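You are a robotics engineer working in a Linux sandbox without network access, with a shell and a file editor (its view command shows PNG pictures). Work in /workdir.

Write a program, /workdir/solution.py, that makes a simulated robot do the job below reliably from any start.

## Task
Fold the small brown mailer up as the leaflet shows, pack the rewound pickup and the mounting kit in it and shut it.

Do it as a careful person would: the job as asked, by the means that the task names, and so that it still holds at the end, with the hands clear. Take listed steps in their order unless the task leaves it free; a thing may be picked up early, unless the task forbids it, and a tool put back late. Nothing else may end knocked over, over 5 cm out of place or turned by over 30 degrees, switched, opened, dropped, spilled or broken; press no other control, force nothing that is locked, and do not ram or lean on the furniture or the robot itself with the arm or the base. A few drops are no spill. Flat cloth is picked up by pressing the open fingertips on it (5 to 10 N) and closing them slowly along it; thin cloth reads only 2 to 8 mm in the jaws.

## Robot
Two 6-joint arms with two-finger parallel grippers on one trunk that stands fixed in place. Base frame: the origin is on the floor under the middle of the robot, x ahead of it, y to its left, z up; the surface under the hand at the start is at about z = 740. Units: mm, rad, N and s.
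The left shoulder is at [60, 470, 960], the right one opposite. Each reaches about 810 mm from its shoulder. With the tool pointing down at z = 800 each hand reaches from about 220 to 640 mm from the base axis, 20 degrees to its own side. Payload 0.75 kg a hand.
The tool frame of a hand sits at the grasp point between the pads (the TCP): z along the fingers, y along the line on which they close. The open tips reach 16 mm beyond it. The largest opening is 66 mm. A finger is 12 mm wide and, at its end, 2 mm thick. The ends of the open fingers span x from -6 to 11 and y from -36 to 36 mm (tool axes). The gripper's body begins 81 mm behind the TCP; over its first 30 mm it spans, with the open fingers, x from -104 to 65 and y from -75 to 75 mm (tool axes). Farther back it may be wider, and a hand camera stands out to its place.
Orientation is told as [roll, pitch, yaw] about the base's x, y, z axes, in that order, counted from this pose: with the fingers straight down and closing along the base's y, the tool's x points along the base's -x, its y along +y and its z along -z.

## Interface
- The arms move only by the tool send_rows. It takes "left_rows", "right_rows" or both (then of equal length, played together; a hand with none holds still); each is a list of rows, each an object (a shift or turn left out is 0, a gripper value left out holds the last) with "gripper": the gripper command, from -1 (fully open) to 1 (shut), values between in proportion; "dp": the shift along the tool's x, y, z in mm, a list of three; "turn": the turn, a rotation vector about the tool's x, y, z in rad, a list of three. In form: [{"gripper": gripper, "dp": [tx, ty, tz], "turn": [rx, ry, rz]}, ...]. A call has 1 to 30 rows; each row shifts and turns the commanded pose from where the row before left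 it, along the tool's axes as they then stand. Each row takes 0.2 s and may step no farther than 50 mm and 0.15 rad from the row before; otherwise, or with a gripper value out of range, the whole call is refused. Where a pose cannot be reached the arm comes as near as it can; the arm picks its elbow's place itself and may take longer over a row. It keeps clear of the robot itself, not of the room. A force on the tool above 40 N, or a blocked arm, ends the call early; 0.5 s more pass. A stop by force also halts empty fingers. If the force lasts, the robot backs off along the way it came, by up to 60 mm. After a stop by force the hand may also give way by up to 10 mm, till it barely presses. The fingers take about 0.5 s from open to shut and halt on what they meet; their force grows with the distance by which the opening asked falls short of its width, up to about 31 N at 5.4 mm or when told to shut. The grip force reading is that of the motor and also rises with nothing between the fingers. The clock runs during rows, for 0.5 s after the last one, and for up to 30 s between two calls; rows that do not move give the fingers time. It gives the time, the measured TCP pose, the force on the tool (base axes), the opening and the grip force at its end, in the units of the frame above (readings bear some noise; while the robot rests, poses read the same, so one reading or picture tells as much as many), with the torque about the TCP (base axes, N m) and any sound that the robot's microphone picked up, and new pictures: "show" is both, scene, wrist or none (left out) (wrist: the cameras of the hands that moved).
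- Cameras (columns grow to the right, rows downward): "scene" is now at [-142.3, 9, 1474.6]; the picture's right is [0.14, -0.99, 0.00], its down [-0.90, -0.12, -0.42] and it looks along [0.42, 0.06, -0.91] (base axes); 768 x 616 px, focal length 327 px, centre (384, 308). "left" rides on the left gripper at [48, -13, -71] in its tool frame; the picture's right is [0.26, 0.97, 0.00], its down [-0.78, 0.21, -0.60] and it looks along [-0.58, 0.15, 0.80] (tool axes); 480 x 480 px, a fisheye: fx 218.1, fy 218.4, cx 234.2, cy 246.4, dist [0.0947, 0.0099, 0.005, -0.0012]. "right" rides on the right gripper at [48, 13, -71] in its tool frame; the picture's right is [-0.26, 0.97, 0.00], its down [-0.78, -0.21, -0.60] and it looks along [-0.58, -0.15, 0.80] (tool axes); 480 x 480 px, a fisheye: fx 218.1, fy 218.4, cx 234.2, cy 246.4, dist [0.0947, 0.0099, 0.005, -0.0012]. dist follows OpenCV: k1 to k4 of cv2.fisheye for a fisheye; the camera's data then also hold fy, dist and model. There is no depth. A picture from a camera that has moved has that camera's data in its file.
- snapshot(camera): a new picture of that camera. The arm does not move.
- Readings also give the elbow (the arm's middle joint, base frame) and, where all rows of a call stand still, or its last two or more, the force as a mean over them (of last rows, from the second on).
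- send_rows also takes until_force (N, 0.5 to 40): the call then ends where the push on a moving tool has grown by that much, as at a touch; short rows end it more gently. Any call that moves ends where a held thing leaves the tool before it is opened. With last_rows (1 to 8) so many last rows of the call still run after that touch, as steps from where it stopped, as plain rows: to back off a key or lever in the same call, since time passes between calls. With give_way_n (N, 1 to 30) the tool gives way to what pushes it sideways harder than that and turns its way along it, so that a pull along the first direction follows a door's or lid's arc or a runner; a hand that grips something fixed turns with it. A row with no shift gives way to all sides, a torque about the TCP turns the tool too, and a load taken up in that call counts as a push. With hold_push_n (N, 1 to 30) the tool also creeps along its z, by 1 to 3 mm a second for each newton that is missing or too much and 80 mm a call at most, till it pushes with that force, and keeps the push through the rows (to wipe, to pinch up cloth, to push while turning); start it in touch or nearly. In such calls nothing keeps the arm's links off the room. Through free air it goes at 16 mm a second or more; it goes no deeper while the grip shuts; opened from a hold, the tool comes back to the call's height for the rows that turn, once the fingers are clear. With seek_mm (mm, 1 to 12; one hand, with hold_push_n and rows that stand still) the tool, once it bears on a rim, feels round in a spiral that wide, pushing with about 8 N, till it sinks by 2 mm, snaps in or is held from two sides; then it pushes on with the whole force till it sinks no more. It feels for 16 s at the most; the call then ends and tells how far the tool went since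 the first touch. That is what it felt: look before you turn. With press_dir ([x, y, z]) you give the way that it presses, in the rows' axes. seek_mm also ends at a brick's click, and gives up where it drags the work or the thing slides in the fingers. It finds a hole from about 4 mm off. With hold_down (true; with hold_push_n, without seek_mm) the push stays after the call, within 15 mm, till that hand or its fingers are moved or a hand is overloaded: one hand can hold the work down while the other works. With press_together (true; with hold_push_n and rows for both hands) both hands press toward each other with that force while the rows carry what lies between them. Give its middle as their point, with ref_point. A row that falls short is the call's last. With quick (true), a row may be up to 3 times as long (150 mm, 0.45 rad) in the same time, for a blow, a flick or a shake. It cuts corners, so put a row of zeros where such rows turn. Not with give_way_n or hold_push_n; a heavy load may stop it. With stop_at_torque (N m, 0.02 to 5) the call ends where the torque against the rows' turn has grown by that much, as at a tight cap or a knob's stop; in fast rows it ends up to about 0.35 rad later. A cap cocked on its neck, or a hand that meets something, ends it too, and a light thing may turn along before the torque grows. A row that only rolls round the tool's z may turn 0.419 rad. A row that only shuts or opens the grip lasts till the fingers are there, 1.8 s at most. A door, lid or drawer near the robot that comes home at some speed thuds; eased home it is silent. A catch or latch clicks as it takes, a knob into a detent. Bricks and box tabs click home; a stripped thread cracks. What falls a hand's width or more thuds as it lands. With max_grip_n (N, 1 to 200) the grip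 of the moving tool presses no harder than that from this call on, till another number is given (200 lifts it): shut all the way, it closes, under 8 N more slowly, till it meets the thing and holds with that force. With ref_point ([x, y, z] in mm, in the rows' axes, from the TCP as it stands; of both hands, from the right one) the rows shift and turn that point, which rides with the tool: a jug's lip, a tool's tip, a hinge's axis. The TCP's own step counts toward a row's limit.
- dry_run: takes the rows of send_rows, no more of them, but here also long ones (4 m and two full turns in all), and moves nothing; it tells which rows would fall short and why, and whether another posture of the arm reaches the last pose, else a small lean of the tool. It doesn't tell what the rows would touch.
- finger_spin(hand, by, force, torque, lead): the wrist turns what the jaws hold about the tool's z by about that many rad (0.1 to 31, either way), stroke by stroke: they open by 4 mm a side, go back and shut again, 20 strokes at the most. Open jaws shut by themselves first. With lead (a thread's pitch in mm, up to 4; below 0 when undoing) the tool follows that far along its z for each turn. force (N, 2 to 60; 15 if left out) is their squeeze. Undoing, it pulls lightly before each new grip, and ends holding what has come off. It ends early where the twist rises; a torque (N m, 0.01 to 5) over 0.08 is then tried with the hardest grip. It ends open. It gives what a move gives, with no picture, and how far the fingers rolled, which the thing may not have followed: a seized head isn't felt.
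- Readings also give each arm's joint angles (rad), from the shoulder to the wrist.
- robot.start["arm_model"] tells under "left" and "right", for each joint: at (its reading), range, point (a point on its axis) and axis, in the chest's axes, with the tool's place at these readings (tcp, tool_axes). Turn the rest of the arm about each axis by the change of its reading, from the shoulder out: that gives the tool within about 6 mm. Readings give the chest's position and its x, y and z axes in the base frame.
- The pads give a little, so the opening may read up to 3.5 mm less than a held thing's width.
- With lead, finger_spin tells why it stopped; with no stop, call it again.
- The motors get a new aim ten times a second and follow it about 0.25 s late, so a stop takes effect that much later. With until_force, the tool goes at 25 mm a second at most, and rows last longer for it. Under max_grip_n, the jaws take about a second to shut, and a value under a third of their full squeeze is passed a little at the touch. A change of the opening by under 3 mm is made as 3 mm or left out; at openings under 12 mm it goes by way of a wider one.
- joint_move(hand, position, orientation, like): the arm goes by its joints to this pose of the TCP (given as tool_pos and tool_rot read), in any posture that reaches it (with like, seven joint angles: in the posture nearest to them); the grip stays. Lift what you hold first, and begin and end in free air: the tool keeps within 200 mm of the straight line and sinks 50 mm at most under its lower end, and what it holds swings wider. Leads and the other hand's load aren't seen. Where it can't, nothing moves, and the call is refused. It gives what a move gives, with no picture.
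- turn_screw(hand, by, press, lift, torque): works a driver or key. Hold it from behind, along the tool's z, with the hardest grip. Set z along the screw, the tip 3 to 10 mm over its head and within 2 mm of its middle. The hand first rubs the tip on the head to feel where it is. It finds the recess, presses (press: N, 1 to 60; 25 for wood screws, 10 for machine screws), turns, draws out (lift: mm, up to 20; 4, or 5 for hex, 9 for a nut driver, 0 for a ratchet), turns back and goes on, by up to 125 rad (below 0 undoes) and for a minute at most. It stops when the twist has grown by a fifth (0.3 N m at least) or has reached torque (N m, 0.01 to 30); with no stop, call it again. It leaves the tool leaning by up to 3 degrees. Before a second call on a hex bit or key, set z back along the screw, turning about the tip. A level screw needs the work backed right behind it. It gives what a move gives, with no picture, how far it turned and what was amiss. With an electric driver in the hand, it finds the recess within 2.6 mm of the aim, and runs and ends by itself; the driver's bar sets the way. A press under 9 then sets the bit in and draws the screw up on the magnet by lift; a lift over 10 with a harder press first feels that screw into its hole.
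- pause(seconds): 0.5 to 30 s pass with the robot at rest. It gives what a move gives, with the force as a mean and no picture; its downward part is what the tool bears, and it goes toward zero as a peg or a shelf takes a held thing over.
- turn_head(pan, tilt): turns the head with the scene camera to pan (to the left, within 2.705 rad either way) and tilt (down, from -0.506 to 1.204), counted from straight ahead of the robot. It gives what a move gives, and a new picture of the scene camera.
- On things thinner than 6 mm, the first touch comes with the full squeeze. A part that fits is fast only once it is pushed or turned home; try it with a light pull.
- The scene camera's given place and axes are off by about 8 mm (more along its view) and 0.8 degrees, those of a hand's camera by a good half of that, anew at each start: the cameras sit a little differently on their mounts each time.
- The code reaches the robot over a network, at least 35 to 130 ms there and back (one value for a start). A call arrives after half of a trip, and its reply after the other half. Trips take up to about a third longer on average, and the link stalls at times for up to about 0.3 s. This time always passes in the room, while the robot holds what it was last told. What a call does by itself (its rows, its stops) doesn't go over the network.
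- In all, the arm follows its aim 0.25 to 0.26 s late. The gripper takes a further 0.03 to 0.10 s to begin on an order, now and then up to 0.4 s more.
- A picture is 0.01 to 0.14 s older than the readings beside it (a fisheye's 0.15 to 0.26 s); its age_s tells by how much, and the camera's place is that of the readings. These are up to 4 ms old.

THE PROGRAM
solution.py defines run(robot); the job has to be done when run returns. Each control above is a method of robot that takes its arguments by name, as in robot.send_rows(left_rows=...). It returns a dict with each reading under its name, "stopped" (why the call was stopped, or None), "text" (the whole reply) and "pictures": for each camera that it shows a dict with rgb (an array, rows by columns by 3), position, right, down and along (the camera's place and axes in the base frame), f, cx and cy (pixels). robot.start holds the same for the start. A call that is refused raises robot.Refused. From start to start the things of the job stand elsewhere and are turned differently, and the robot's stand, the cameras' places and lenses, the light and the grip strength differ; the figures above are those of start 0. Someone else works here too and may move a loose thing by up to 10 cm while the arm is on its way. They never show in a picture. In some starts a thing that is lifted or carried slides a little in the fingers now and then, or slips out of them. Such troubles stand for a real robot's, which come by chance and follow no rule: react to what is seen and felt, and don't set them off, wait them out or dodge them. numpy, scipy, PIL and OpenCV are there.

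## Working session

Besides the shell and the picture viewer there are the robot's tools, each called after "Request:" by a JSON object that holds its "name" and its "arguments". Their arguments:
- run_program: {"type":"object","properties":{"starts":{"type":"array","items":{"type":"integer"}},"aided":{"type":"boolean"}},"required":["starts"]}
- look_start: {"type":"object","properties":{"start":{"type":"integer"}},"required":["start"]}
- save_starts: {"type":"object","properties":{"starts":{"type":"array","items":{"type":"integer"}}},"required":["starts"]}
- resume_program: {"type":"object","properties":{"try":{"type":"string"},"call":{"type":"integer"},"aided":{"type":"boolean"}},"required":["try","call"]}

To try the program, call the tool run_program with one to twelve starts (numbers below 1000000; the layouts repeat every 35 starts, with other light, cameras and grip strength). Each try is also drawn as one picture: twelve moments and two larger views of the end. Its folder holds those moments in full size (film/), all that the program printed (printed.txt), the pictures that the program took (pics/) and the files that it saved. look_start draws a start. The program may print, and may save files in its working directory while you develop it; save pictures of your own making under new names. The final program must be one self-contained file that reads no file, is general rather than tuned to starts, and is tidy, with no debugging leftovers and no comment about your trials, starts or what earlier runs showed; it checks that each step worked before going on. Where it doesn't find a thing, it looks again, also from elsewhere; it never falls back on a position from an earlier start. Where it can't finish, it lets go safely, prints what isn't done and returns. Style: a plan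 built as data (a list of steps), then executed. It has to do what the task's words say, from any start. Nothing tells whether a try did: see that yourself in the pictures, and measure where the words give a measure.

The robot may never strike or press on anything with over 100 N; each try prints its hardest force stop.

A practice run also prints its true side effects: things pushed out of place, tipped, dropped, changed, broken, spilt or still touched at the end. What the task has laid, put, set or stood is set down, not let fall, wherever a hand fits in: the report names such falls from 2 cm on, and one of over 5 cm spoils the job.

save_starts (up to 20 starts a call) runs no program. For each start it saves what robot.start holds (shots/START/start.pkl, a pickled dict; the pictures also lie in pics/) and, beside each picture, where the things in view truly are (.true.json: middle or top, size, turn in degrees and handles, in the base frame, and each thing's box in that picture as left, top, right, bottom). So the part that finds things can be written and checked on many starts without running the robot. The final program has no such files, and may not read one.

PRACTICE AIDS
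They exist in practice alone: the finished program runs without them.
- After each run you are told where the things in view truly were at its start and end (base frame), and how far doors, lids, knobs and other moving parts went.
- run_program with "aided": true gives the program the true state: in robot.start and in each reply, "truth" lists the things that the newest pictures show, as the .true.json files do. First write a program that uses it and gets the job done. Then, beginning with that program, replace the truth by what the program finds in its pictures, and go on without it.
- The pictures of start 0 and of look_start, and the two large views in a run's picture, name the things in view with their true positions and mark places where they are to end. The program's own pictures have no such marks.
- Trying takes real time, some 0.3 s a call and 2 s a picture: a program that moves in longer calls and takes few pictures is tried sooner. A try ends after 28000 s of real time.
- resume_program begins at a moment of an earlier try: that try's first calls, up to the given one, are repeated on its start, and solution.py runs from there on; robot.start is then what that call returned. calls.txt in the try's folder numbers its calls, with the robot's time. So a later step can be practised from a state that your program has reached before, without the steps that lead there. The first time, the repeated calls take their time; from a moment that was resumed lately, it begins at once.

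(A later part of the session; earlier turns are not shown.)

View /workdir/v/a.png

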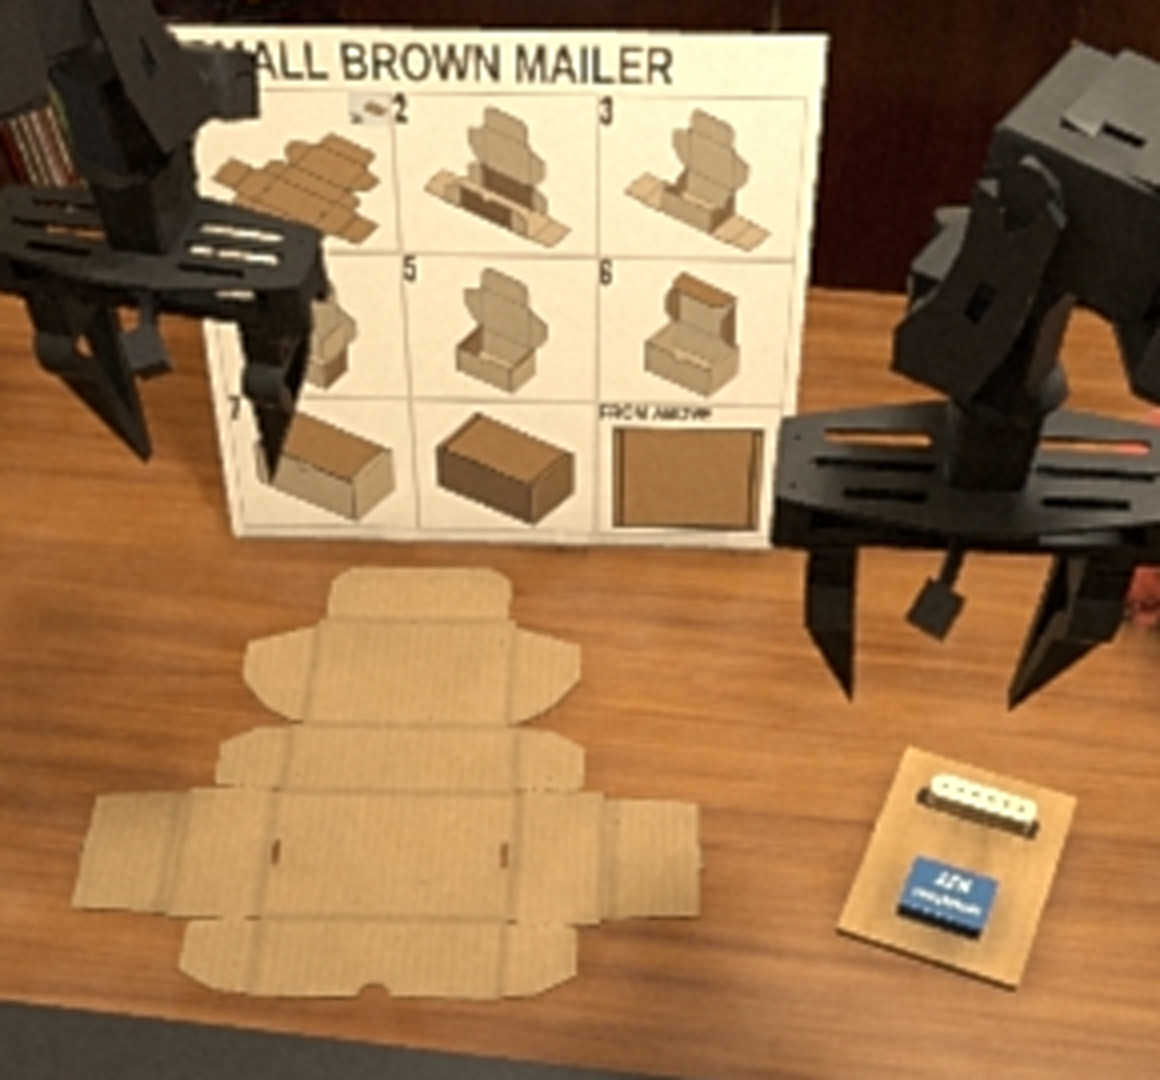

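View /workdir/v/b.png

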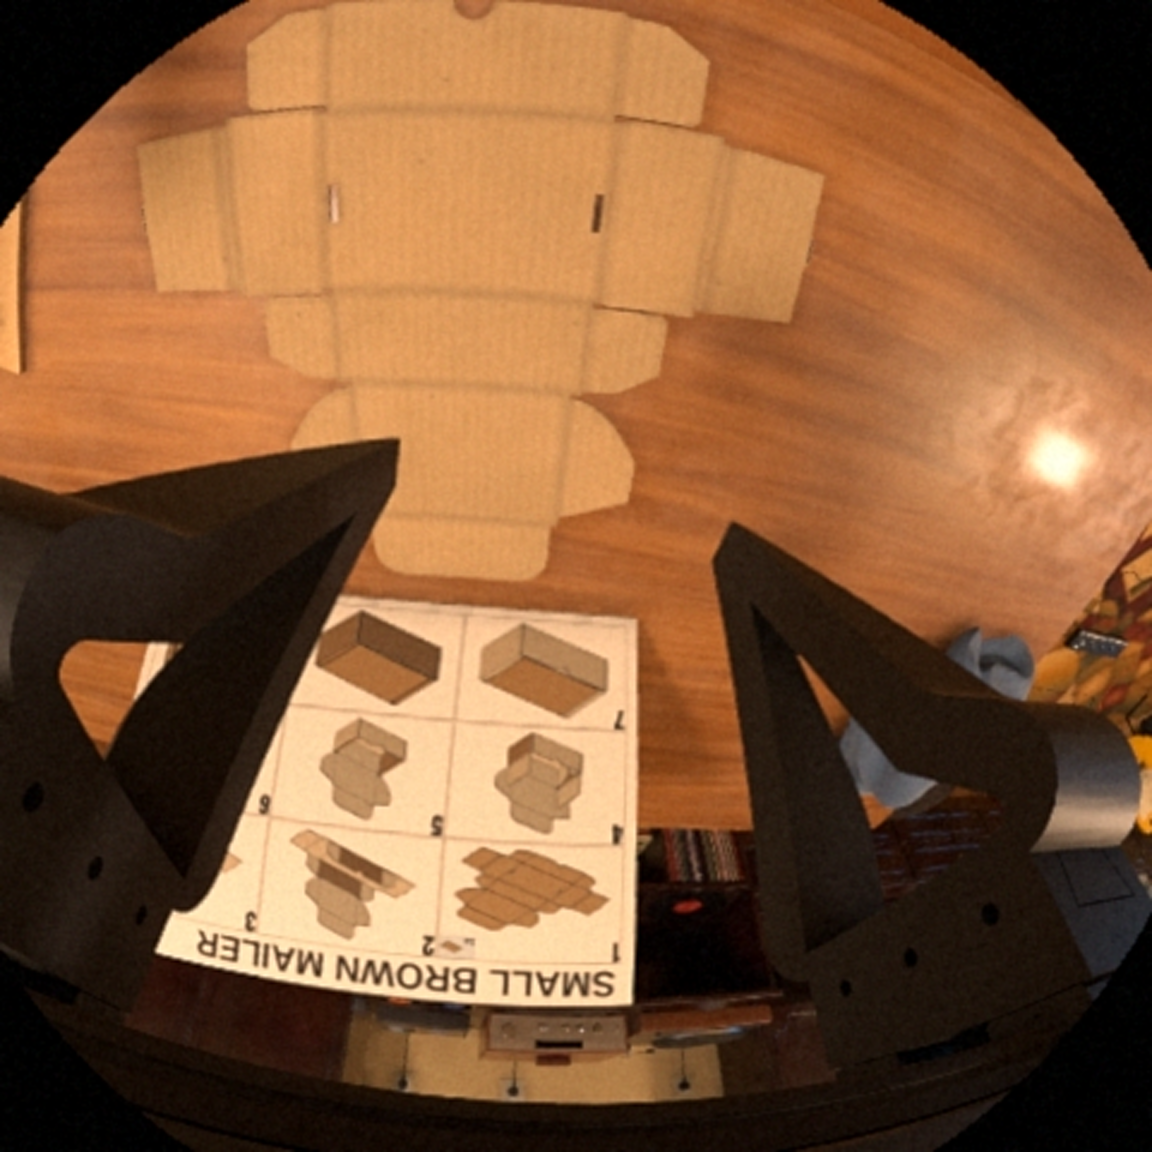

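View /workdir/v/all0.png

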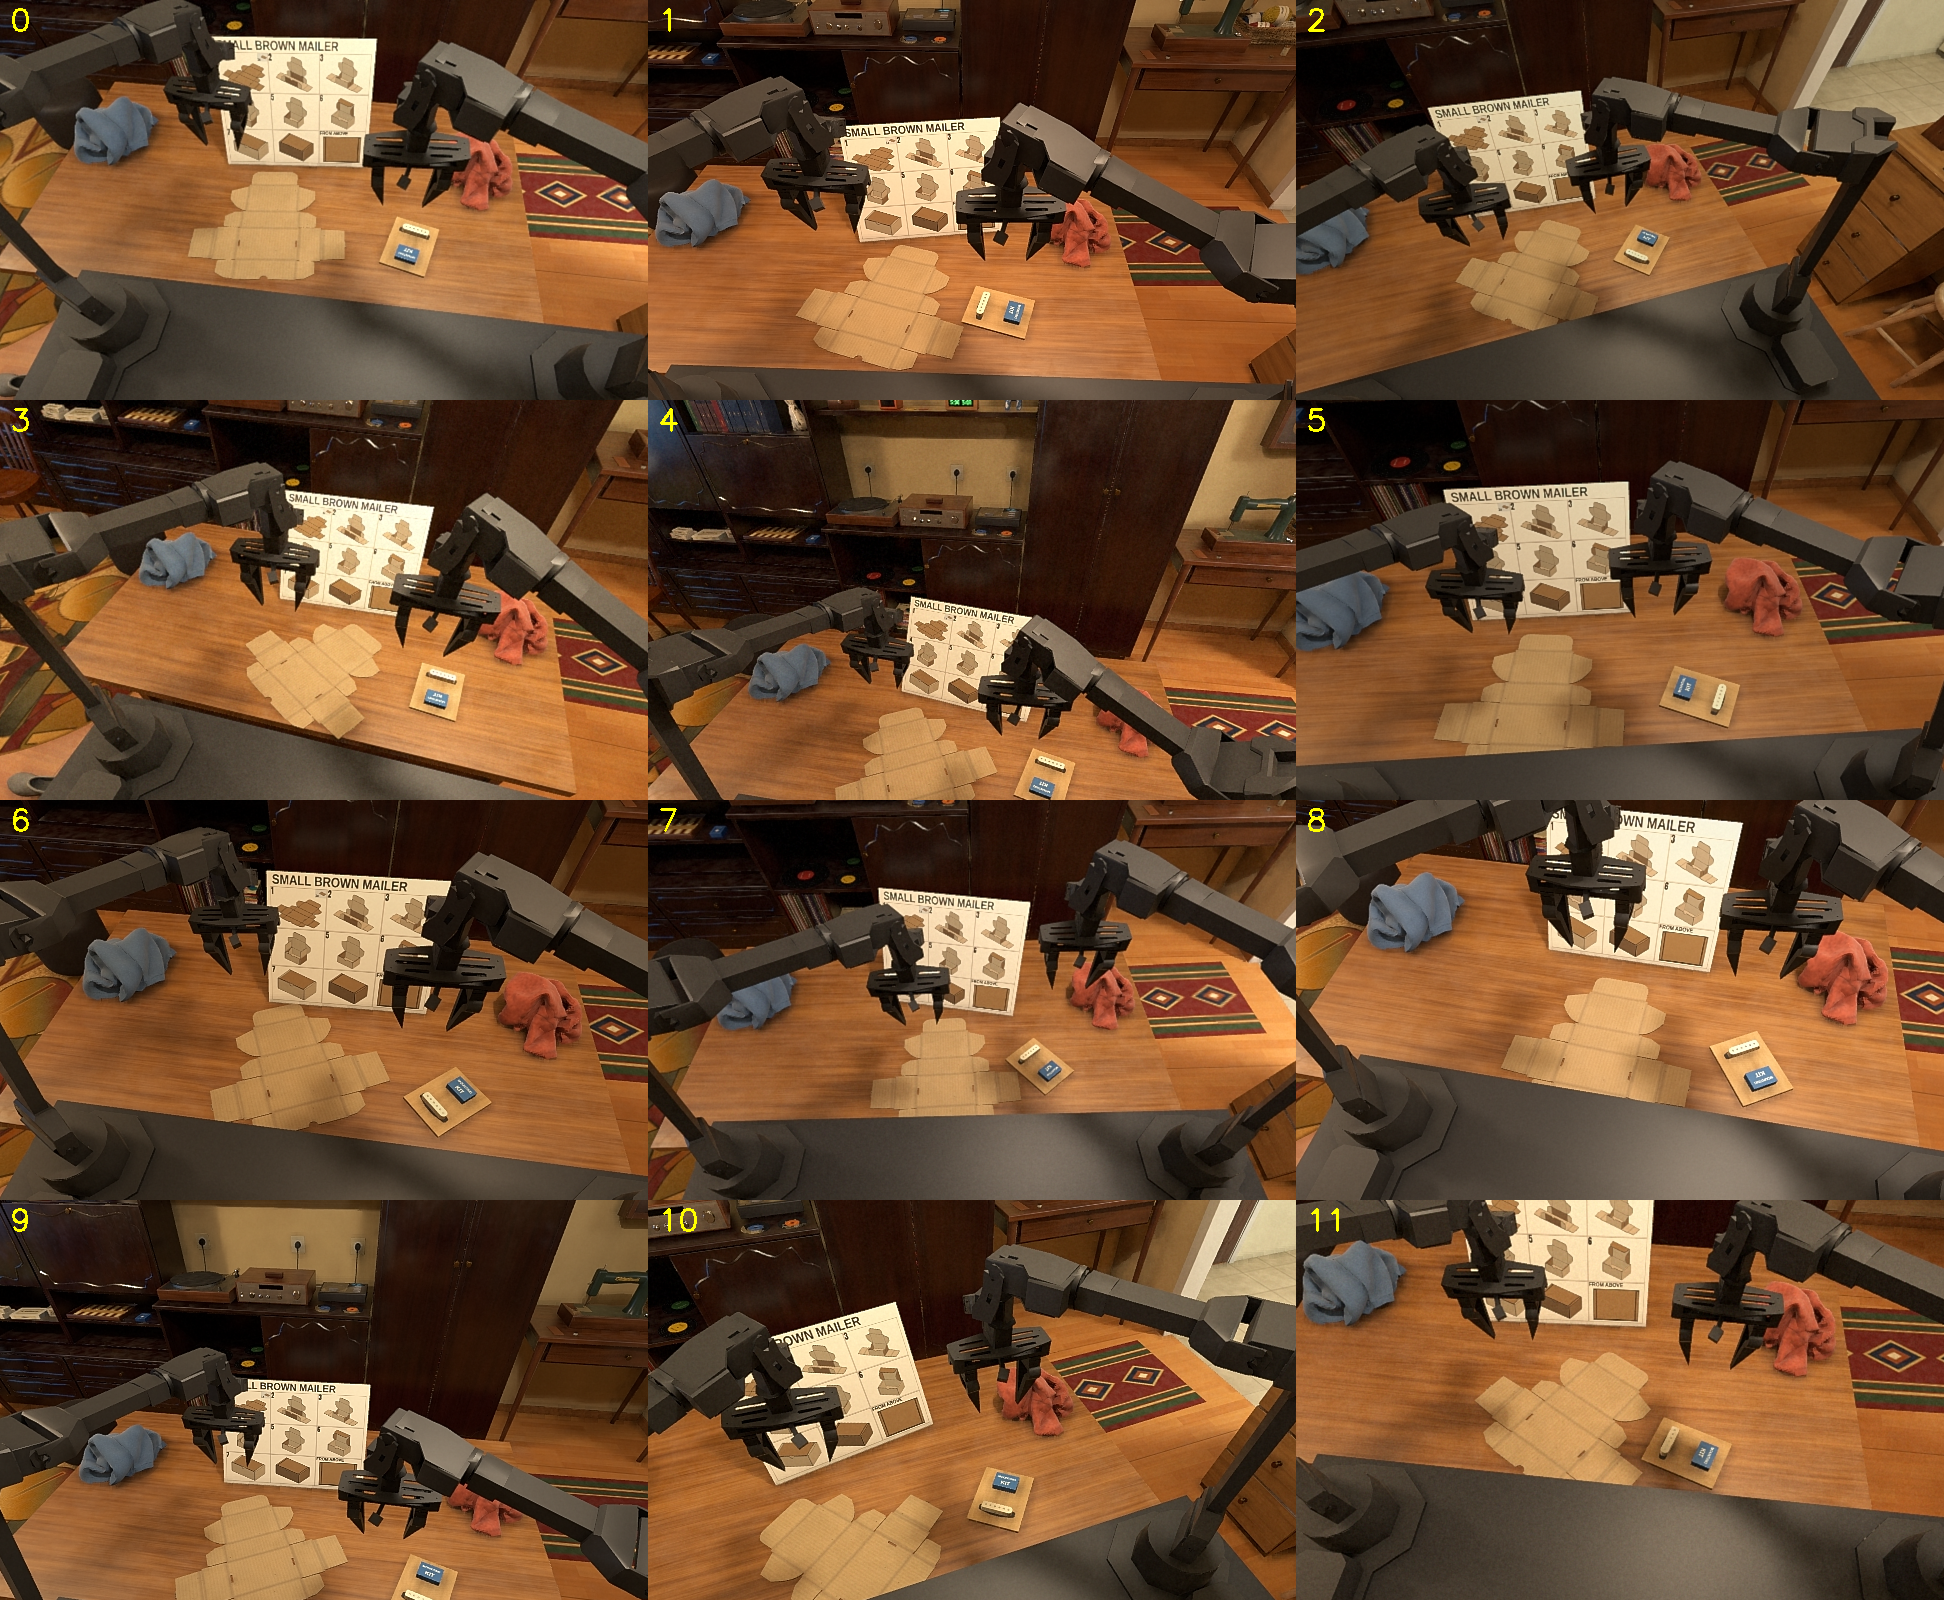

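View /workdir/v/all1.png

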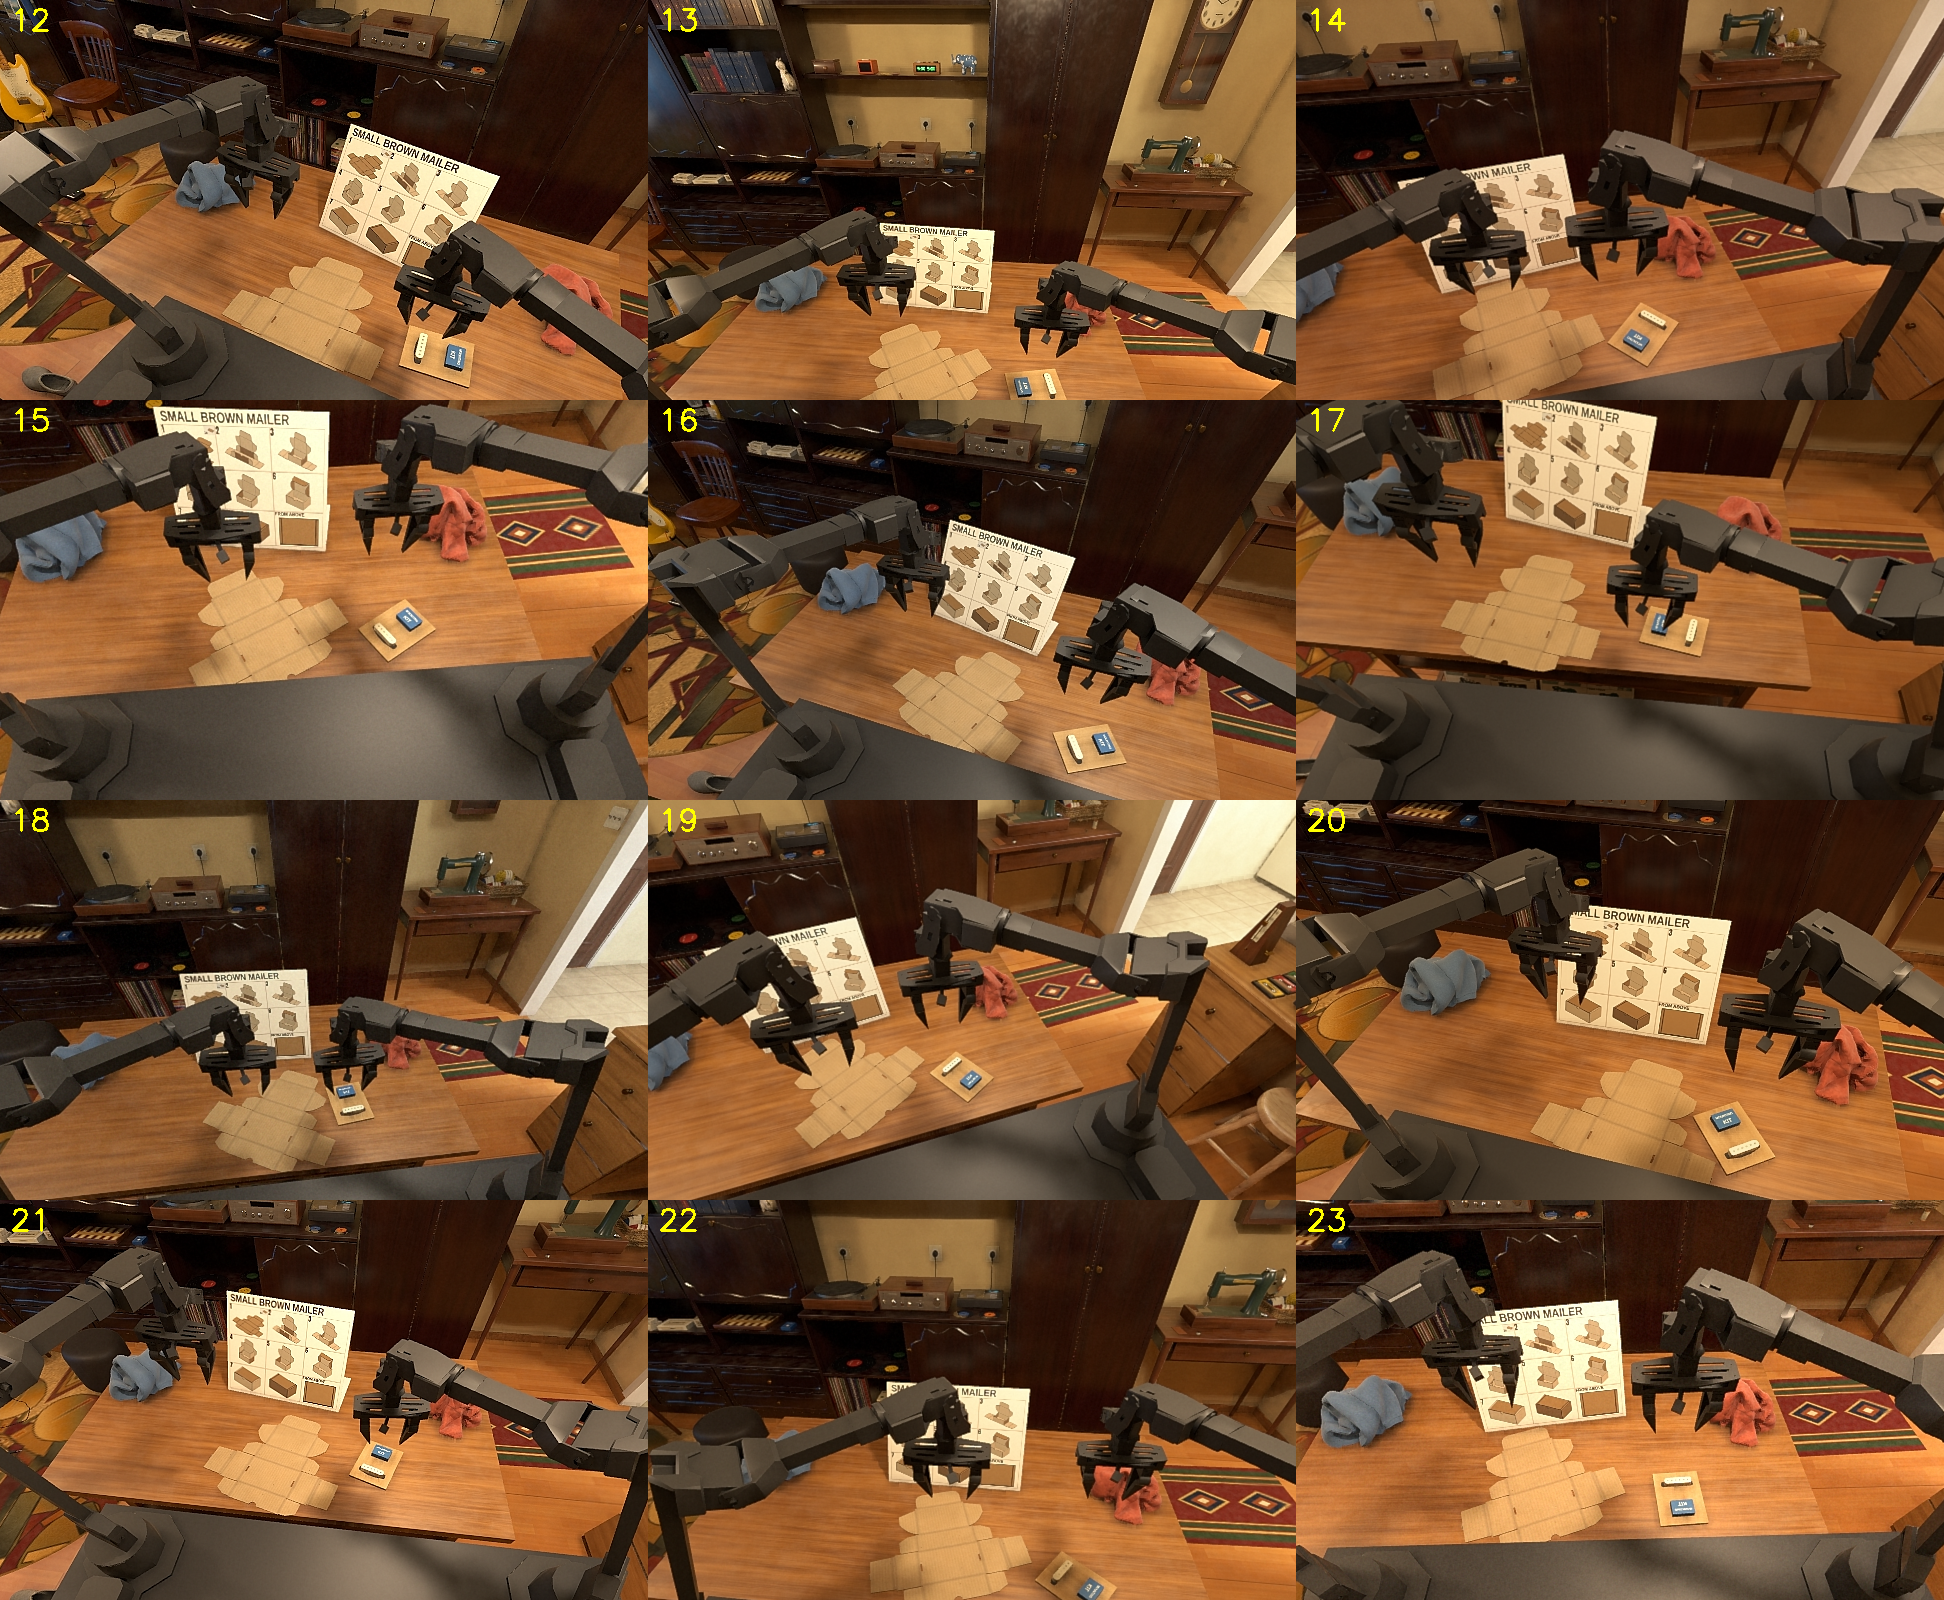

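```bash
cd /workdir && python3 -c "
import pickle,json,numpy as np
for i in range(35):
    d=pickle.load(open(f'shots/{i}/start.pkl','rb'))
    T={}
    for c in ['scene','left','right']:
        for t in json.load(open(f'shots/{i}/pics/000_{c}.true.json'))['things']: T[t['name']]=t
    m=T['small brown mailer'];p=T['rewound pickup'];k=T['mounting kit']
    s=d['pictures']['scene']
    print(i,m['centre'],m['size'],m['yaw'],'|',p['centre'],p['size'],p['yaw'],'|',k['centre'],k['size'],k['yaw'],'| ch',d['chest position'],d['arm_model']['left']['point'][0],s['position'],s['f'],len(T))
names=set()
for i in range(35):
    for c in ['scene','left','right']:
        for t in json.load(open(f'shots/{i}/pics/000_{c}.true.json'))['things']: names.add(t['name'])
print(names)
"
```

```text
0 [365.0, 230.0, 741.0] [166.0, 103.0, 3.0] -84.0 | [447.0, -158.0, 756.0] [84.0, 22.0, 17.0] 76.0 | [368.0, -138.0, 756.0] [56.0, 40.0, 16.0] 76.0 | ch [-0.1, 0.1, 960.0] [60.0, 470.0, -48.0] [-142.3    9.  1474.6] 326.6 16
1 [354.0, 240.0, 741.0] [166.0, 103.0, 3.0] -105.0 | [405.0, -15.0, 756.0] [84.0, 22.0, 17.0] 164.0 | [383.0, -94.0, 756.0] [56.0, 40.0, 16.0] 164.0 | ch [-0.2, 0.0, 960.1] [60.0, 470.0, -48.0] [-127.9    3.3 1488.3] 355.6 16
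2 [355.0, 94.0, 741.0] [166.0, 103.0, 3.0] -126.0 | [365.0, -243.0, 756.0] [84.0, 22.0, 17.0] -134.0 | [424.0, -299.0, 756.0] [56.0, 40.0, 16.0] -134.0 | ch [0.2, -0.0, 960.0] [60.0, 470.0, -48.1] [-141.8  -20.  1477.1] 297.9 16
3 [396.0, 228.0, 741.0] [166.0, 103.0, 3.0] -124.0 | [497.0, -145.0, 756.0] [84.0, 22.0, 17.0] 84.0 | [415.0, -136.0, 756.0] [56.0, 40.0, 16.0] 84.0 | ch [-0.1, -0.1, 960.0] [60.0, 470.0, -48.0] [-134.5   18.7 1483.4] 338.7 16
4 [332.0, 243.0, 741.0] [166.0, 103.0, 3.0] -61.0 | [432.0, -97.0, 756.0] [84.0, 22.0, 17.0] 75.0 | [353.0, -76.0, 756.0] [56.0, 40.0, 16.0] 75.0 | ch [-0.0, -0.0, 960.0] [60.0, 470.0, -48.0] [-119.8   14.7 1501.2] 339.4 16
5 [289.0, 170.0, 741.0] [166.0, 103.0, 3.0] -96.0 | [319.0, -257.0, 756.0] [84.0, 22.0, 17.0] -25.0 | [353.0, -183.0, 756.0] [56.0, 40.0, 16.0] -25.0 | ch [-0.1, -0.1, 960.0] [60.0, 470.0, -48.0] [-128.7   -4.1 1472.8] 388.8 16
6 [340.0, 142.0, 741.0] [166.0, 103.0, 3.0] -65.0 | [318.0, -162.0, 756.0] [84.0, 22.0, 17.0] -139.0 | [372.0, -225.0, 756.0] [56.0, 40.0, 16.0] -139.0 | ch [-0.0, 0.0, 960.1] [60.0, 470.0, -48.0] [-135.5    9.4 1480.6] 375.6 16
7 [302.0, 68.0, 741.0] [166.0, 103.0, 3.0] -88.0 | [410.0, -174.0, 756.0] [84.0, 22.0, 17.0] 130.0 | [347.0, -226.0, 756.0] [56.0, 40.0, 16.0] 130.0 | ch [-0.1, 0.2, 960.0] [60.0, 470.0, -48.0] [-139.    -1.7 1477. ] 305.0 16
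8 [281.0, 155.0, 741.0] [166.0, 103.0, 3.0] -93.0 | [384.0, -156.0, 756.0] [84.0, 22.0, 17.0] 121.0 | [313.0, -198.0, 756.0] [56.0, 40.0, 16.0] 121.0 | ch [-0.0, 0.1, 959.9] [60.0, 470.0, -48.0] [-142.3   13.1 1475.3] 378.8 16
9 [360.0, 234.0, 741.0] [166.0, 103.0, 3.0] -62.0 | [323.0, -141.0, 756.0] [84.0, 22.0, 17.0] -108.0 | [401.0, -167.0, 756.0] [56.0, 40.0, 16.0] -108.0 | ch [-0.2, -0.1, 960.1] [60.0, 470.0, -48.0] [-120.    12.2 1500.2] 367.4 16
10 [280.0, 57.0, 741.0] [166.0, 103.0, 3.0] -51.0 | [325.0, -245.0, 756.0] [84.0, 22.0, 17.0] -127.0 | [390.0, -295.0, 756.0] [56.0, 40.0, 16.0] -127.0 | ch [-0.2, -0.1, 960.0] [60.0, 470.0, -48.1] [-132.6  -26.  1487.9] 396.6 16
11 [327.0, 196.0, 741.0] [166.0, 103.0, 3.0] -122.0 | [330.0, -51.0, 756.0] [84.0, 22.0, 17.0] 160.0 | [302.0, -128.0, 756.0] [56.0, 40.0, 16.0] 160.0 | ch [0.0, -0.1, 959.9] [60.0, 470.0, -48.0] [-144.2    6.6 1472.9] 391.8 16
12 [280.0, 304.0, 741.0] [166.0, 103.0, 3.0] -90.0 | [360.0, 23.0, 756.0] [84.0, 22.0, 17.0] -174.0 | [369.0, -58.0, 756.0] [56.0, 40.0, 16.0] -174.0 | ch [-0.0, -0.1, 960.1] [60.0, 470.0, -48.0] [-134.5   34.8 1489.8] 348.6 16
13 [371.0, 176.0, 741.0] [166.0, 103.0, 3.0] -57.0 | [391.0, -192.0, 756.0] [84.0, 22.0, 17.0] 10.0 | [377.0, -111.0, 756.0] [56.0, 40.0, 16.0] 10.0 | ch [0.1, 0.1, 959.9] [60.0, 470.0, -48.0] [-116.3    7.2 1505.5] 295.4 16
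14 [342.0, 125.0, 741.0] [166.0, 103.0, 3.0] -77.0 | [375.0, -221.0, 756.0] [84.0, 22.0, 17.0] 44.0 | [318.0, -162.0, 756.0] [56.0, 40.0, 16.0] 44.0 | ch [0.2, -0.0, 960.1] [60.0, 470.0, -48.1] [-127.5  -16.8 1490.9] 341.4 16
15 [327.0, 102.0, 741.0] [166.0, 103.0, 3.0] -64.0 | [320.0, -186.0, 756.0] [84.0, 22.0, 17.0] -148.0 | [363.0, -256.0, 756.0] [56.0, 40.0, 16.0] -148.0 | ch [0.0, 0.0, 960.0] [60.0, 470.0, -48.0] [-147.5   -4.4 1470.4] 336.4 16
16 [325.0, 238.0, 741.0] [166.0, 103.0, 3.0] -110.0 | [313.0, -106.0, 756.0] [84.0, 22.0, 17.0] -151.0 | [353.0, -178.0, 756.0] [56.0, 40.0, 16.0] -151.0 | ch [-0.1, -0.1, 959.9] [60.0, 470.0, -48.0] [-133.4   25.6 1486.8] 311.2 16
17 [395.0, 322.0, 741.0] [166.0, 103.0, 3.0] -99.0 | [420.0, -123.0, 756.0] [84.0, 22.0, 17.0] -11.0 | [436.0, -43.0, 756.0] [56.0, 40.0, 16.0] -11.0 | ch [-0.0, -0.0, 960.1] [60.0, 470.0, -48.0] [-142.8    7.1 1474.1] 342.6 16
18 [394.0, 104.0, 741.0] [166.0, 103.0, 3.0] -119.0 | [429.0, -170.0, 756.0] [84.0, 22.0, 17.0] -83.0 | [510.0, -159.0, 756.0] [56.0, 40.0, 16.0] -83.0 | ch [-0.0, -0.2, 959.9] [60.0, 470.0, -48.1] [-126.1  -10.3 1491.1] 293.2 16
19 [438.0, 120.0, 741.0] [166.0, 103.0, 3.0] -60.0 | [441.0, -153.0, 756.0] [84.0, 22.0, 17.0] 120.0 | [370.0, -194.0, 756.0] [56.0, 40.0, 16.0] 120.0 | ch [-0.0, 0.1, 960.0] [60.0, 470.0, -48.1] [-138.   -23.5 1481.4] 297.2 16
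20 [260.0, 135.0, 741.0] [166.0, 103.0, 3.0] -98.0 | [314.0, -129.0, 756.0] [84.0, 22.0, 17.0] -54.0 | [381.0, -82.0, 756.0] [56.0, 40.0, 16.0] -54.0 | ch [-0.1, -0.1, 960.0] [60.0, 470.0, -48.0] [-131.9   20.5 1486.7] 379.7 16
21 [376.0, 239.0, 741.0] [166.0, 103.0, 3.0] -105.0 | [422.0, -69.0, 756.0] [84.0, 22.0, 17.0] -110.0 | [499.0, -97.0, 756.0] [56.0, 40.0, 16.0] -110.0 | ch [0.0, -0.0, 960.0] [60.0, 470.0, -48.1] [-135.5    8.8 1480.6] 302.8 16
22 [374.0, 113.0, 741.0] [166.0, 103.0, 3.0] -72.0 | [366.0, -168.0, 756.0] [84.0, 22.0, 17.0] 143.0 | [317.0, -233.0, 756.0] [56.0, 40.0, 16.0] 143.0 | ch [-0.1, -0.1, 959.8] [60.0, 470.0, -48.0] [-120.6    7.8 1498.5] 344.4 16
23 [334.0, 183.0, 741.0] [166.0, 103.0, 3.0] -71.0 | [379.0, -163.0, 756.0] [84.0, 22.0, 17.0] 93.0 | [297.0, -167.0, 756.0] [56.0, 40.0, 16.0] 93.0 | ch [0.1, -0.1, 960.1] [60.0, 470.0, -48.1] [-133.3   -2.3 1482.4] 337.6 16
24 [330.0, 216.0, 741.0] [166.0, 103.0, 3.0] -84.0 | [453.0, -176.0, 756.0] [84.0, 22.0, 17.0] 123.0 | [384.0, -221.0, 756.0] [56.0, 40.0, 16.0] 123.0 | ch [-0.1, -0.0, 959.9] [60.0, 470.0, -48.1] [-137.1    8.1 1479. ] 317.6 16
25 [305.0, 223.0, 741.0] [166.0, 103.0, 3.0] -82.0 | [482.0, -109.0, 756.0] [84.0, 22.0, 17.0] 73.0 | [403.0, -85.0, 756.0] [56.0, 40.0, 16.0] 73.0 | ch [0.0, -0.1, 959.9] [60.0, 470.0, -48.0] [-138.5   13.1 1478.5] 375.4 16
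26 [479.0, 239.0, 741.0] [166.0, 103.0, 3.0] -77.0 | [455.0, -85.0, 756.0] [84.0, 22.0, 17.0] 139.0 | [402.0, -147.0, 756.0] [56.0, 40.0, 16.0] 139.0 | ch [0.1, -0.1, 959.9] [60.0, 470.0, -48.0] [-123.5   -6.5 1494.1] 351.6 16
27 [404.0, 157.0, 741.0] [166.0, 103.0, 3.0] -89.0 | [426.0, -173.0, 756.0] [84.0, 22.0, 17.0] -144.0 | [474.0, -240.0, 756.0] [56.0, 40.0, 16.0] -144.0 | ch [-0.3, -0.1, 960.0] [60.0, 470.0, -48.0] [-124.5   14.5 1494.2] 354.2 16
28 [328.0, 201.0, 741.0] [166.0, 103.0, 3.0] -55.0 | [407.0, -201.0, 756.0] [84.0, 22.0, 17.0] -33.0 | [451.0, -132.0, 756.0] [56.0, 40.0, 16.0] -33.0 | ch [0.0, 0.1, 959.9] [60.0, 470.0, -48.1] [-133.9   -4.3 1481.8] 365.0 16
29 [369.0, 263.0, 741.0] [166.0, 103.0, 3.0] -96.0 | [384.0, -191.0, 756.0] [84.0, 22.0, 17.0] -27.0 | [422.0, -118.0, 756.0] [56.0, 40.0, 16.0] -27.0 | ch [0.1, 0.1, 960.1] [60.0, 470.0, -48.0] [-135.9   17.4 1481.8] 330.7 16
30 [359.0, 163.0, 741.0] [166.0, 103.0, 3.0] -99.0 | [423.0, -201.0, 756.0] [84.0, 22.0, 17.0] 97.0 | [342.0, -210.0, 756.0] [56.0, 40.0, 16.0] 97.0 | ch [-0.0, 0.2, 960.1] [60.0, 470.0, -48.1] [-135.7   -8.6 1480.5] 326.9 16
31 [347.0, 172.0, 741.0] [166.0, 103.0, 3.0] -82.0 | [444.0, -155.0, 756.0] [84.0, 22.0, 17.0] 103.0 | [364.0, -173.0, 756.0] [56.0, 40.0, 16.0] 103.0 | ch [0.1, -0.1, 960.0] [60.0, 470.0, -48.1] [-123.7  -12.4 1494.8] 304.7 16
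32 [403.0, 312.0, 741.0] [166.0, 103.0, 3.0] -108.0 | [344.0, -105.0, 756.0] [84.0, 22.0, 17.0] -3.0 | [348.0, -23.0, 756.0] [56.0, 40.0, 16.0] -3.0 | ch [-0.1, -0.2, 959.9] [60.0, 470.0, -48.0] [-141.7   11.3 1475.4] 300.4 16
33 [274.0, 107.0, 741.0] [166.0, 103.0, 3.0] -83.0 | [401.0, -282.0, 756.0] [84.0, 22.0, 17.0] 98.0 | [320.0, -293.0, 756.0] [56.0, 40.0, 16.0] 98.0 | ch [-0.1, 0.2, 959.9] [60.0, 470.0, -48.1] [-148.8  -20.4 1471.9] 316.0 16
34 [287.0, 180.0, 741.0] [166.0, 103.0, 3.0] -66.0 | [351.0, -185.0, 756.0] [84.0, 22.0, 17.0] 3.0 | [347.0, -103.0, 756.0] [56.0, 40.0, 16.0] 3.0 | ch [-0.1, 0.1, 959.8] [60.0, 470.0, -48.0] [-134.3    1.8 1481.3] 314.7 16
{'small brown mailer right wall top', 'small brown mailer right lid wing', 'small brown mailer left back ear', 'small brown mailer left front ear', 'small brown mailer inside', 'small brown mailer right outer wall', 'small brown mailer left wall top', 'small brown mailer lid', 'small brown mailer left inner wall', 'small brown mailer', 'rewound pickup', 'small brown mailer tuck flap', 'mounting kit', 'small brown mailer right front ear', 'small brown mailer left lid wing', 'small brown mailer right inner wall', 'small brown mailer left outer wall', 'small brown mailer right back ear', 'small brown mailer front wall', 'small brown mailer back wall', 'order board'}
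```

```bash
cd /workdir && cat > geo.py <<'E'
import pickle,json,numpy as np,collections
acc=collections.defaultdict(list)
for i in range(35):
    T={}
    for c in ['scene','left','right']:
        for t in json.load(open(f'shots/{i}/pics/000_{c}.true.json'))['things']: T[t['name']]=t
    m=T['small brown mailer']
    a=np.radians(m['yaw'])
    if 'small brown mailer tuck flap' in T:
        d=np.array(T['small brown mailer tuck flap']['centre'])-m['centre']; a=np.arctan2(d[1],d[0])-np.pi/2
    R=np.array([[np.cos(a),-np.sin(a),0],[np.sin(a),np.cos(a),0],[0,0,1]])
    for n,t in T.items():
        if 'pivot' in t:
            f=lambda p:R.T@(np.array(p)-m['centre'])
            acc[n].append(np.r_[f(t['centre']),f(t['pivot']),R.T@t['axis'],f(t['handles'][0]) if 'handles' in t else [0,0,0],t['shut_open']])
        if n=='order board': print(i,t)
        if n.endswith('inside'): acc[n].append(np.r_[R.T@(np.array(t['top'])-m['centre']),t['size']])
np.set_printoptions(precision=1,suppress=True,linewidth=200)
for n,v in sorted(acc.items()): print(n[18:].ljust(18),len(v),np.mean(v,0))
E
python3 geo.py; python3 -c "
import pickle,cv2,numpy as np
out=[]
for i,box in [(6,(310,60,530,225)),(5,(195,70,410,230))]:
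    d=pickle.load(open(f'shots/{i}/start.pkl','rb'))
    s=d['pictures']['scene']['rgb'][box[1]:box[3],box[0]:box[2],::-1]
    out.append(cv2.resize(s,(960,720),interpolation=cv2.INTER_LANCZOS4))
cv2.imwrite('v/a.png',np.hstack(out))
"
```

```text
1 {'name': 'order board', 'centre': [393.0, -57.0, 744.0], 'size': [120.0, 160.0, 8.0], 'yaw': 164.0, 'tilt': 0, 'foot_top_z': [740.0, 748.0], 'box': [198, 145, 294, 209]}
8 {'name': 'order board', 'centre': [346.0, -178.0, 744.0], 'size': [120.0, 160.0, 8.0], 'yaw': 121.0, 'tilt': 0, 'foot_top_z': [740.0, 748.0], 'box': [142, 80, 266, 202]}
9 {'name': 'order board', 'centre': [365.0, -155.0, 744.0], 'size': [120.0, 160.0, 8.0], 'yaw': -108.0, 'tilt': 0, 'foot_top_z': [740.0, 748.0], 'box': [143, 140, 222, 225]}
10 {'name': 'order board', 'centre': [360.0, -272.0, 744.0], 'size': [120.0, 160.0, 8.0], 'yaw': -127.0, 'tilt': 0, 'foot_top_z': [740.0, 748.0], 'box': [173, 89, 274, 201]}
11 {'name': 'order board', 'centre': [315.0, -92.0, 744.0], 'size': [120.0, 160.0, 8.0], 'yaw': 160.0, 'tilt': 0, 'foot_top_z': [740.0, 748.0], 'box': [166, 82, 302, 179]}
12 {'name': 'order board', 'centre': [365.0, -20.0, 744.0], 'size': [120.0, 160.0, 8.0], 'yaw': -174.0, 'tilt': 0, 'foot_top_z': [740.0, 748.0], 'box': [145, 154, 279, 261]}
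13 {'name': 'order board', 'centre': [383.0, -149.0, 744.0], 'size': [120.0, 160.0, 8.0], 'yaw': 10.0, 'tilt': 0, 'foot_top_z': [740.0, 748.0], 'box': [160, 133, 289, 244]}
15 {'name': 'order board', 'centre': [343.0, -223.0, 744.0], 'size': [120.0, 160.0, 8.0], 'yaw': -148.0, 'tilt': 0, 'foot_top_z': [740.0, 748.0], 'box': [102, 42, 251, 196]}
16 {'name': 'order board', 'centre': [335.0, -145.0, 744.0], 'size': [120.0, 160.0, 8.0], 'yaw': -151.0, 'tilt': 0, 'foot_top_z': [740.0, 748.0], 'box': [134, 112, 252, 229]}
17 {'name': 'order board', 'centre': [429.0, -80.0, 744.0], 'size': [120.0, 160.0, 8.0], 'yaw': -11.0, 'tilt': 0, 'foot_top_z': [740.0, 748.0], 'box': [152, 220, 259, 287]}
18 {'name': 'order board', 'centre': [473.0, -164.0, 744.0], 'size': [120.0, 160.0, 8.0], 'yaw': -83.0, 'tilt': 0, 'foot_top_z': [740.0, 748.0], 'box': [181, 175, 280, 274]}
19 {'name': 'order board', 'centre': [403.0, -175.0, 744.0], 'size': [120.0, 160.0, 8.0], 'yaw': 120.0, 'tilt': 0, 'foot_top_z': [740.0, 748.0], 'box': [154, 133, 262, 234]}
20 {'name': 'order board', 'centre': [350.0, -104.0, 744.0], 'size': [120.0, 160.0, 8.0], 'yaw': -54.0, 'tilt': 0, 'foot_top_z': [740.0, 748.0], 'box': [179, 127, 291, 229]}
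21 {'name': 'order board', 'centre': [463.0, -84.0, 744.0], 'size': [120.0, 160.0, 8.0], 'yaw': -110.0, 'tilt': 0, 'foot_top_z': [740.0, 748.0], 'box': [209, 150, 303, 250]}
22 {'name': 'order board', 'centre': [340.0, -203.0, 744.0], 'size': [120.0, 160.0, 8.0], 'yaw': 143.0, 'tilt': 0, 'foot_top_z': [740.0, 748.0], 'box': [163, 37, 310, 160]}
23 {'name': 'order board', 'centre': [335.0, -165.0, 744.0], 'size': [120.0, 160.0, 8.0], 'yaw': 93.0, 'tilt': 0, 'foot_top_z': [740.0, 748.0], 'box': [164, 120, 255, 216]}
24 {'name': 'order board', 'centre': [416.0, -200.0, 744.0], 'size': [120.0, 160.0, 8.0], 'yaw': 123.0, 'tilt': 0, 'foot_top_z': [740.0, 748.0], 'box': [132, 144, 241, 246]}
25 {'name': 'order board', 'centre': [440.0, -96.0, 744.0], 'size': [120.0, 160.0, 8.0], 'yaw': 73.0, 'tilt': 0, 'foot_top_z': [740.0, 748.0], 'box': [194, 151, 284, 249]}
26 {'name': 'order board', 'centre': [426.0, -119.0, 744.0], 'size': [120.0, 160.0, 8.0], 'yaw': 139.0, 'tilt': 0, 'foot_top_z': [740.0, 748.0], 'box': [188, 165, 287, 245]}
29 {'name': 'order board', 'centre': [404.0, -152.0, 744.0], 'size': [120.0, 160.0, 8.0], 'yaw': -27.0, 'tilt': 0, 'foot_top_z': [740.0, 748.0], 'box': [136, 184, 232, 258]}
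30 {'name': 'order board', 'centre': [380.0, -206.0, 744.0], 'size': [120.0, 160.0, 8.0], 'yaw': 97.0, 'tilt': 0, 'foot_top_z': [740.0, 748.0], 'box': [120, 109, 229, 221]}
31 {'name': 'order board', 'centre': [401.0, -165.0, 744.0], 'size': [120.0, 160.0, 8.0], 'yaw': 103.0, 'tilt': 0, 'foot_top_z': [740.0, 748.0], 'box': [161, 153, 252, 241]}
32 {'name': 'order board', 'centre': [346.0, -61.0, 744.0], 'size': [120.0, 160.0, 8.0], 'yaw': -3.0, 'tilt': 0, 'foot_top_z': [740.0, 748.0], 'box': [119, 150, 253, 253]}
34 {'name': 'order board', 'centre': [349.0, -141.0, 744.0], 'size': [120.0, 160.0, 8.0], 'yaw': 3.0, 'tilt': 0, 'foot_top_z': [740.0, 748.0], 'box': [155, 102, 278, 205]}
 back wall         33 [-0.1 81.1  0.  -0.1 51.6  0.   1.   0.   0.   0.   0.   0.  90.   0. ]
 front wall        27 [  0.1 -80.7   0.    0.1 -51.4   0.   -1.   -0.    0.    0.    0.    0.   90.    0. ]
 inside            35 [ -0.1   4.1   2.  122.   76. ]
 left back ear     34 [-102.4   79.5    0.   -79.9   81.8    0.    -0.     1.     0.  -119.4   75.7    0.    90.     0. ]
 left front ear    24 [-102.3  -79.6    0.   -79.8  -81.8    0.    -0.     1.     0.  -119.3  -75.9    0.    90.     0. ]
 left inner wall   22 [-177.7    0.1    0.  -149.     0.1    0.    -0.     1.     0.  -199.2    0.2    0.    90.     0. ]
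 left lid wing     17 [ -93.2  160.8    0.   -71.9  158.8    0.    -0.     1.     0.  -113.8  170.9    0.    90.     0. ]
 left outer wall   35 [-113.    -0.1    0.   -83.3   -0.     0.    -0.     1.     0.     0.     0.     0.    90.     0. ]
 left wall top     29 [-145.8   -0.     0.  -142.3   -0.     0.    -0.     1.     0.     0.     0.     0.    90.     0. ]
 lid               20 [ -0.2 160.4   0.   -0.1 110.4   0.    1.    0.    0.    0.    0.    0.   90.    0. ]
 right back ear    27 [102.3  79.6   0.   79.8  81.9   0.    0.   -1.    0.  119.3  75.8   0.   90.    0. ]
 right front ear   28 [102.5 -79.4   0.   80.  -81.7   0.    0.   -1.    0.  119.4 -75.5   0.   90.    0. ]
 right inner wall  24 [177.7   0.2   0.  149.    0.2   0.    0.   -1.    0.  199.2   0.4   0.   90.    0. ]
 right lid wing    17 [ 93.4 160.7   0.   71.9 158.9   0.    0.   -1.    0.  113.9 170.8   0.   90.    0. ]
 right outer wall  28 [113.    0.1   0.   83.2   0.1   0.    0.   -1.    0.    0.    0.    0.   90.    0. ]
 right wall top    25 [145.7   0.2   0.  142.3   0.1   0.    0.   -1.    0.    0.    0.    0.   90.    0. ]
 tuck flap         6 [  0.  236.    0.   -0.2 210.1   0.    1.    0.    0.   -0.1 254.3   0.   90.    0. ]
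```

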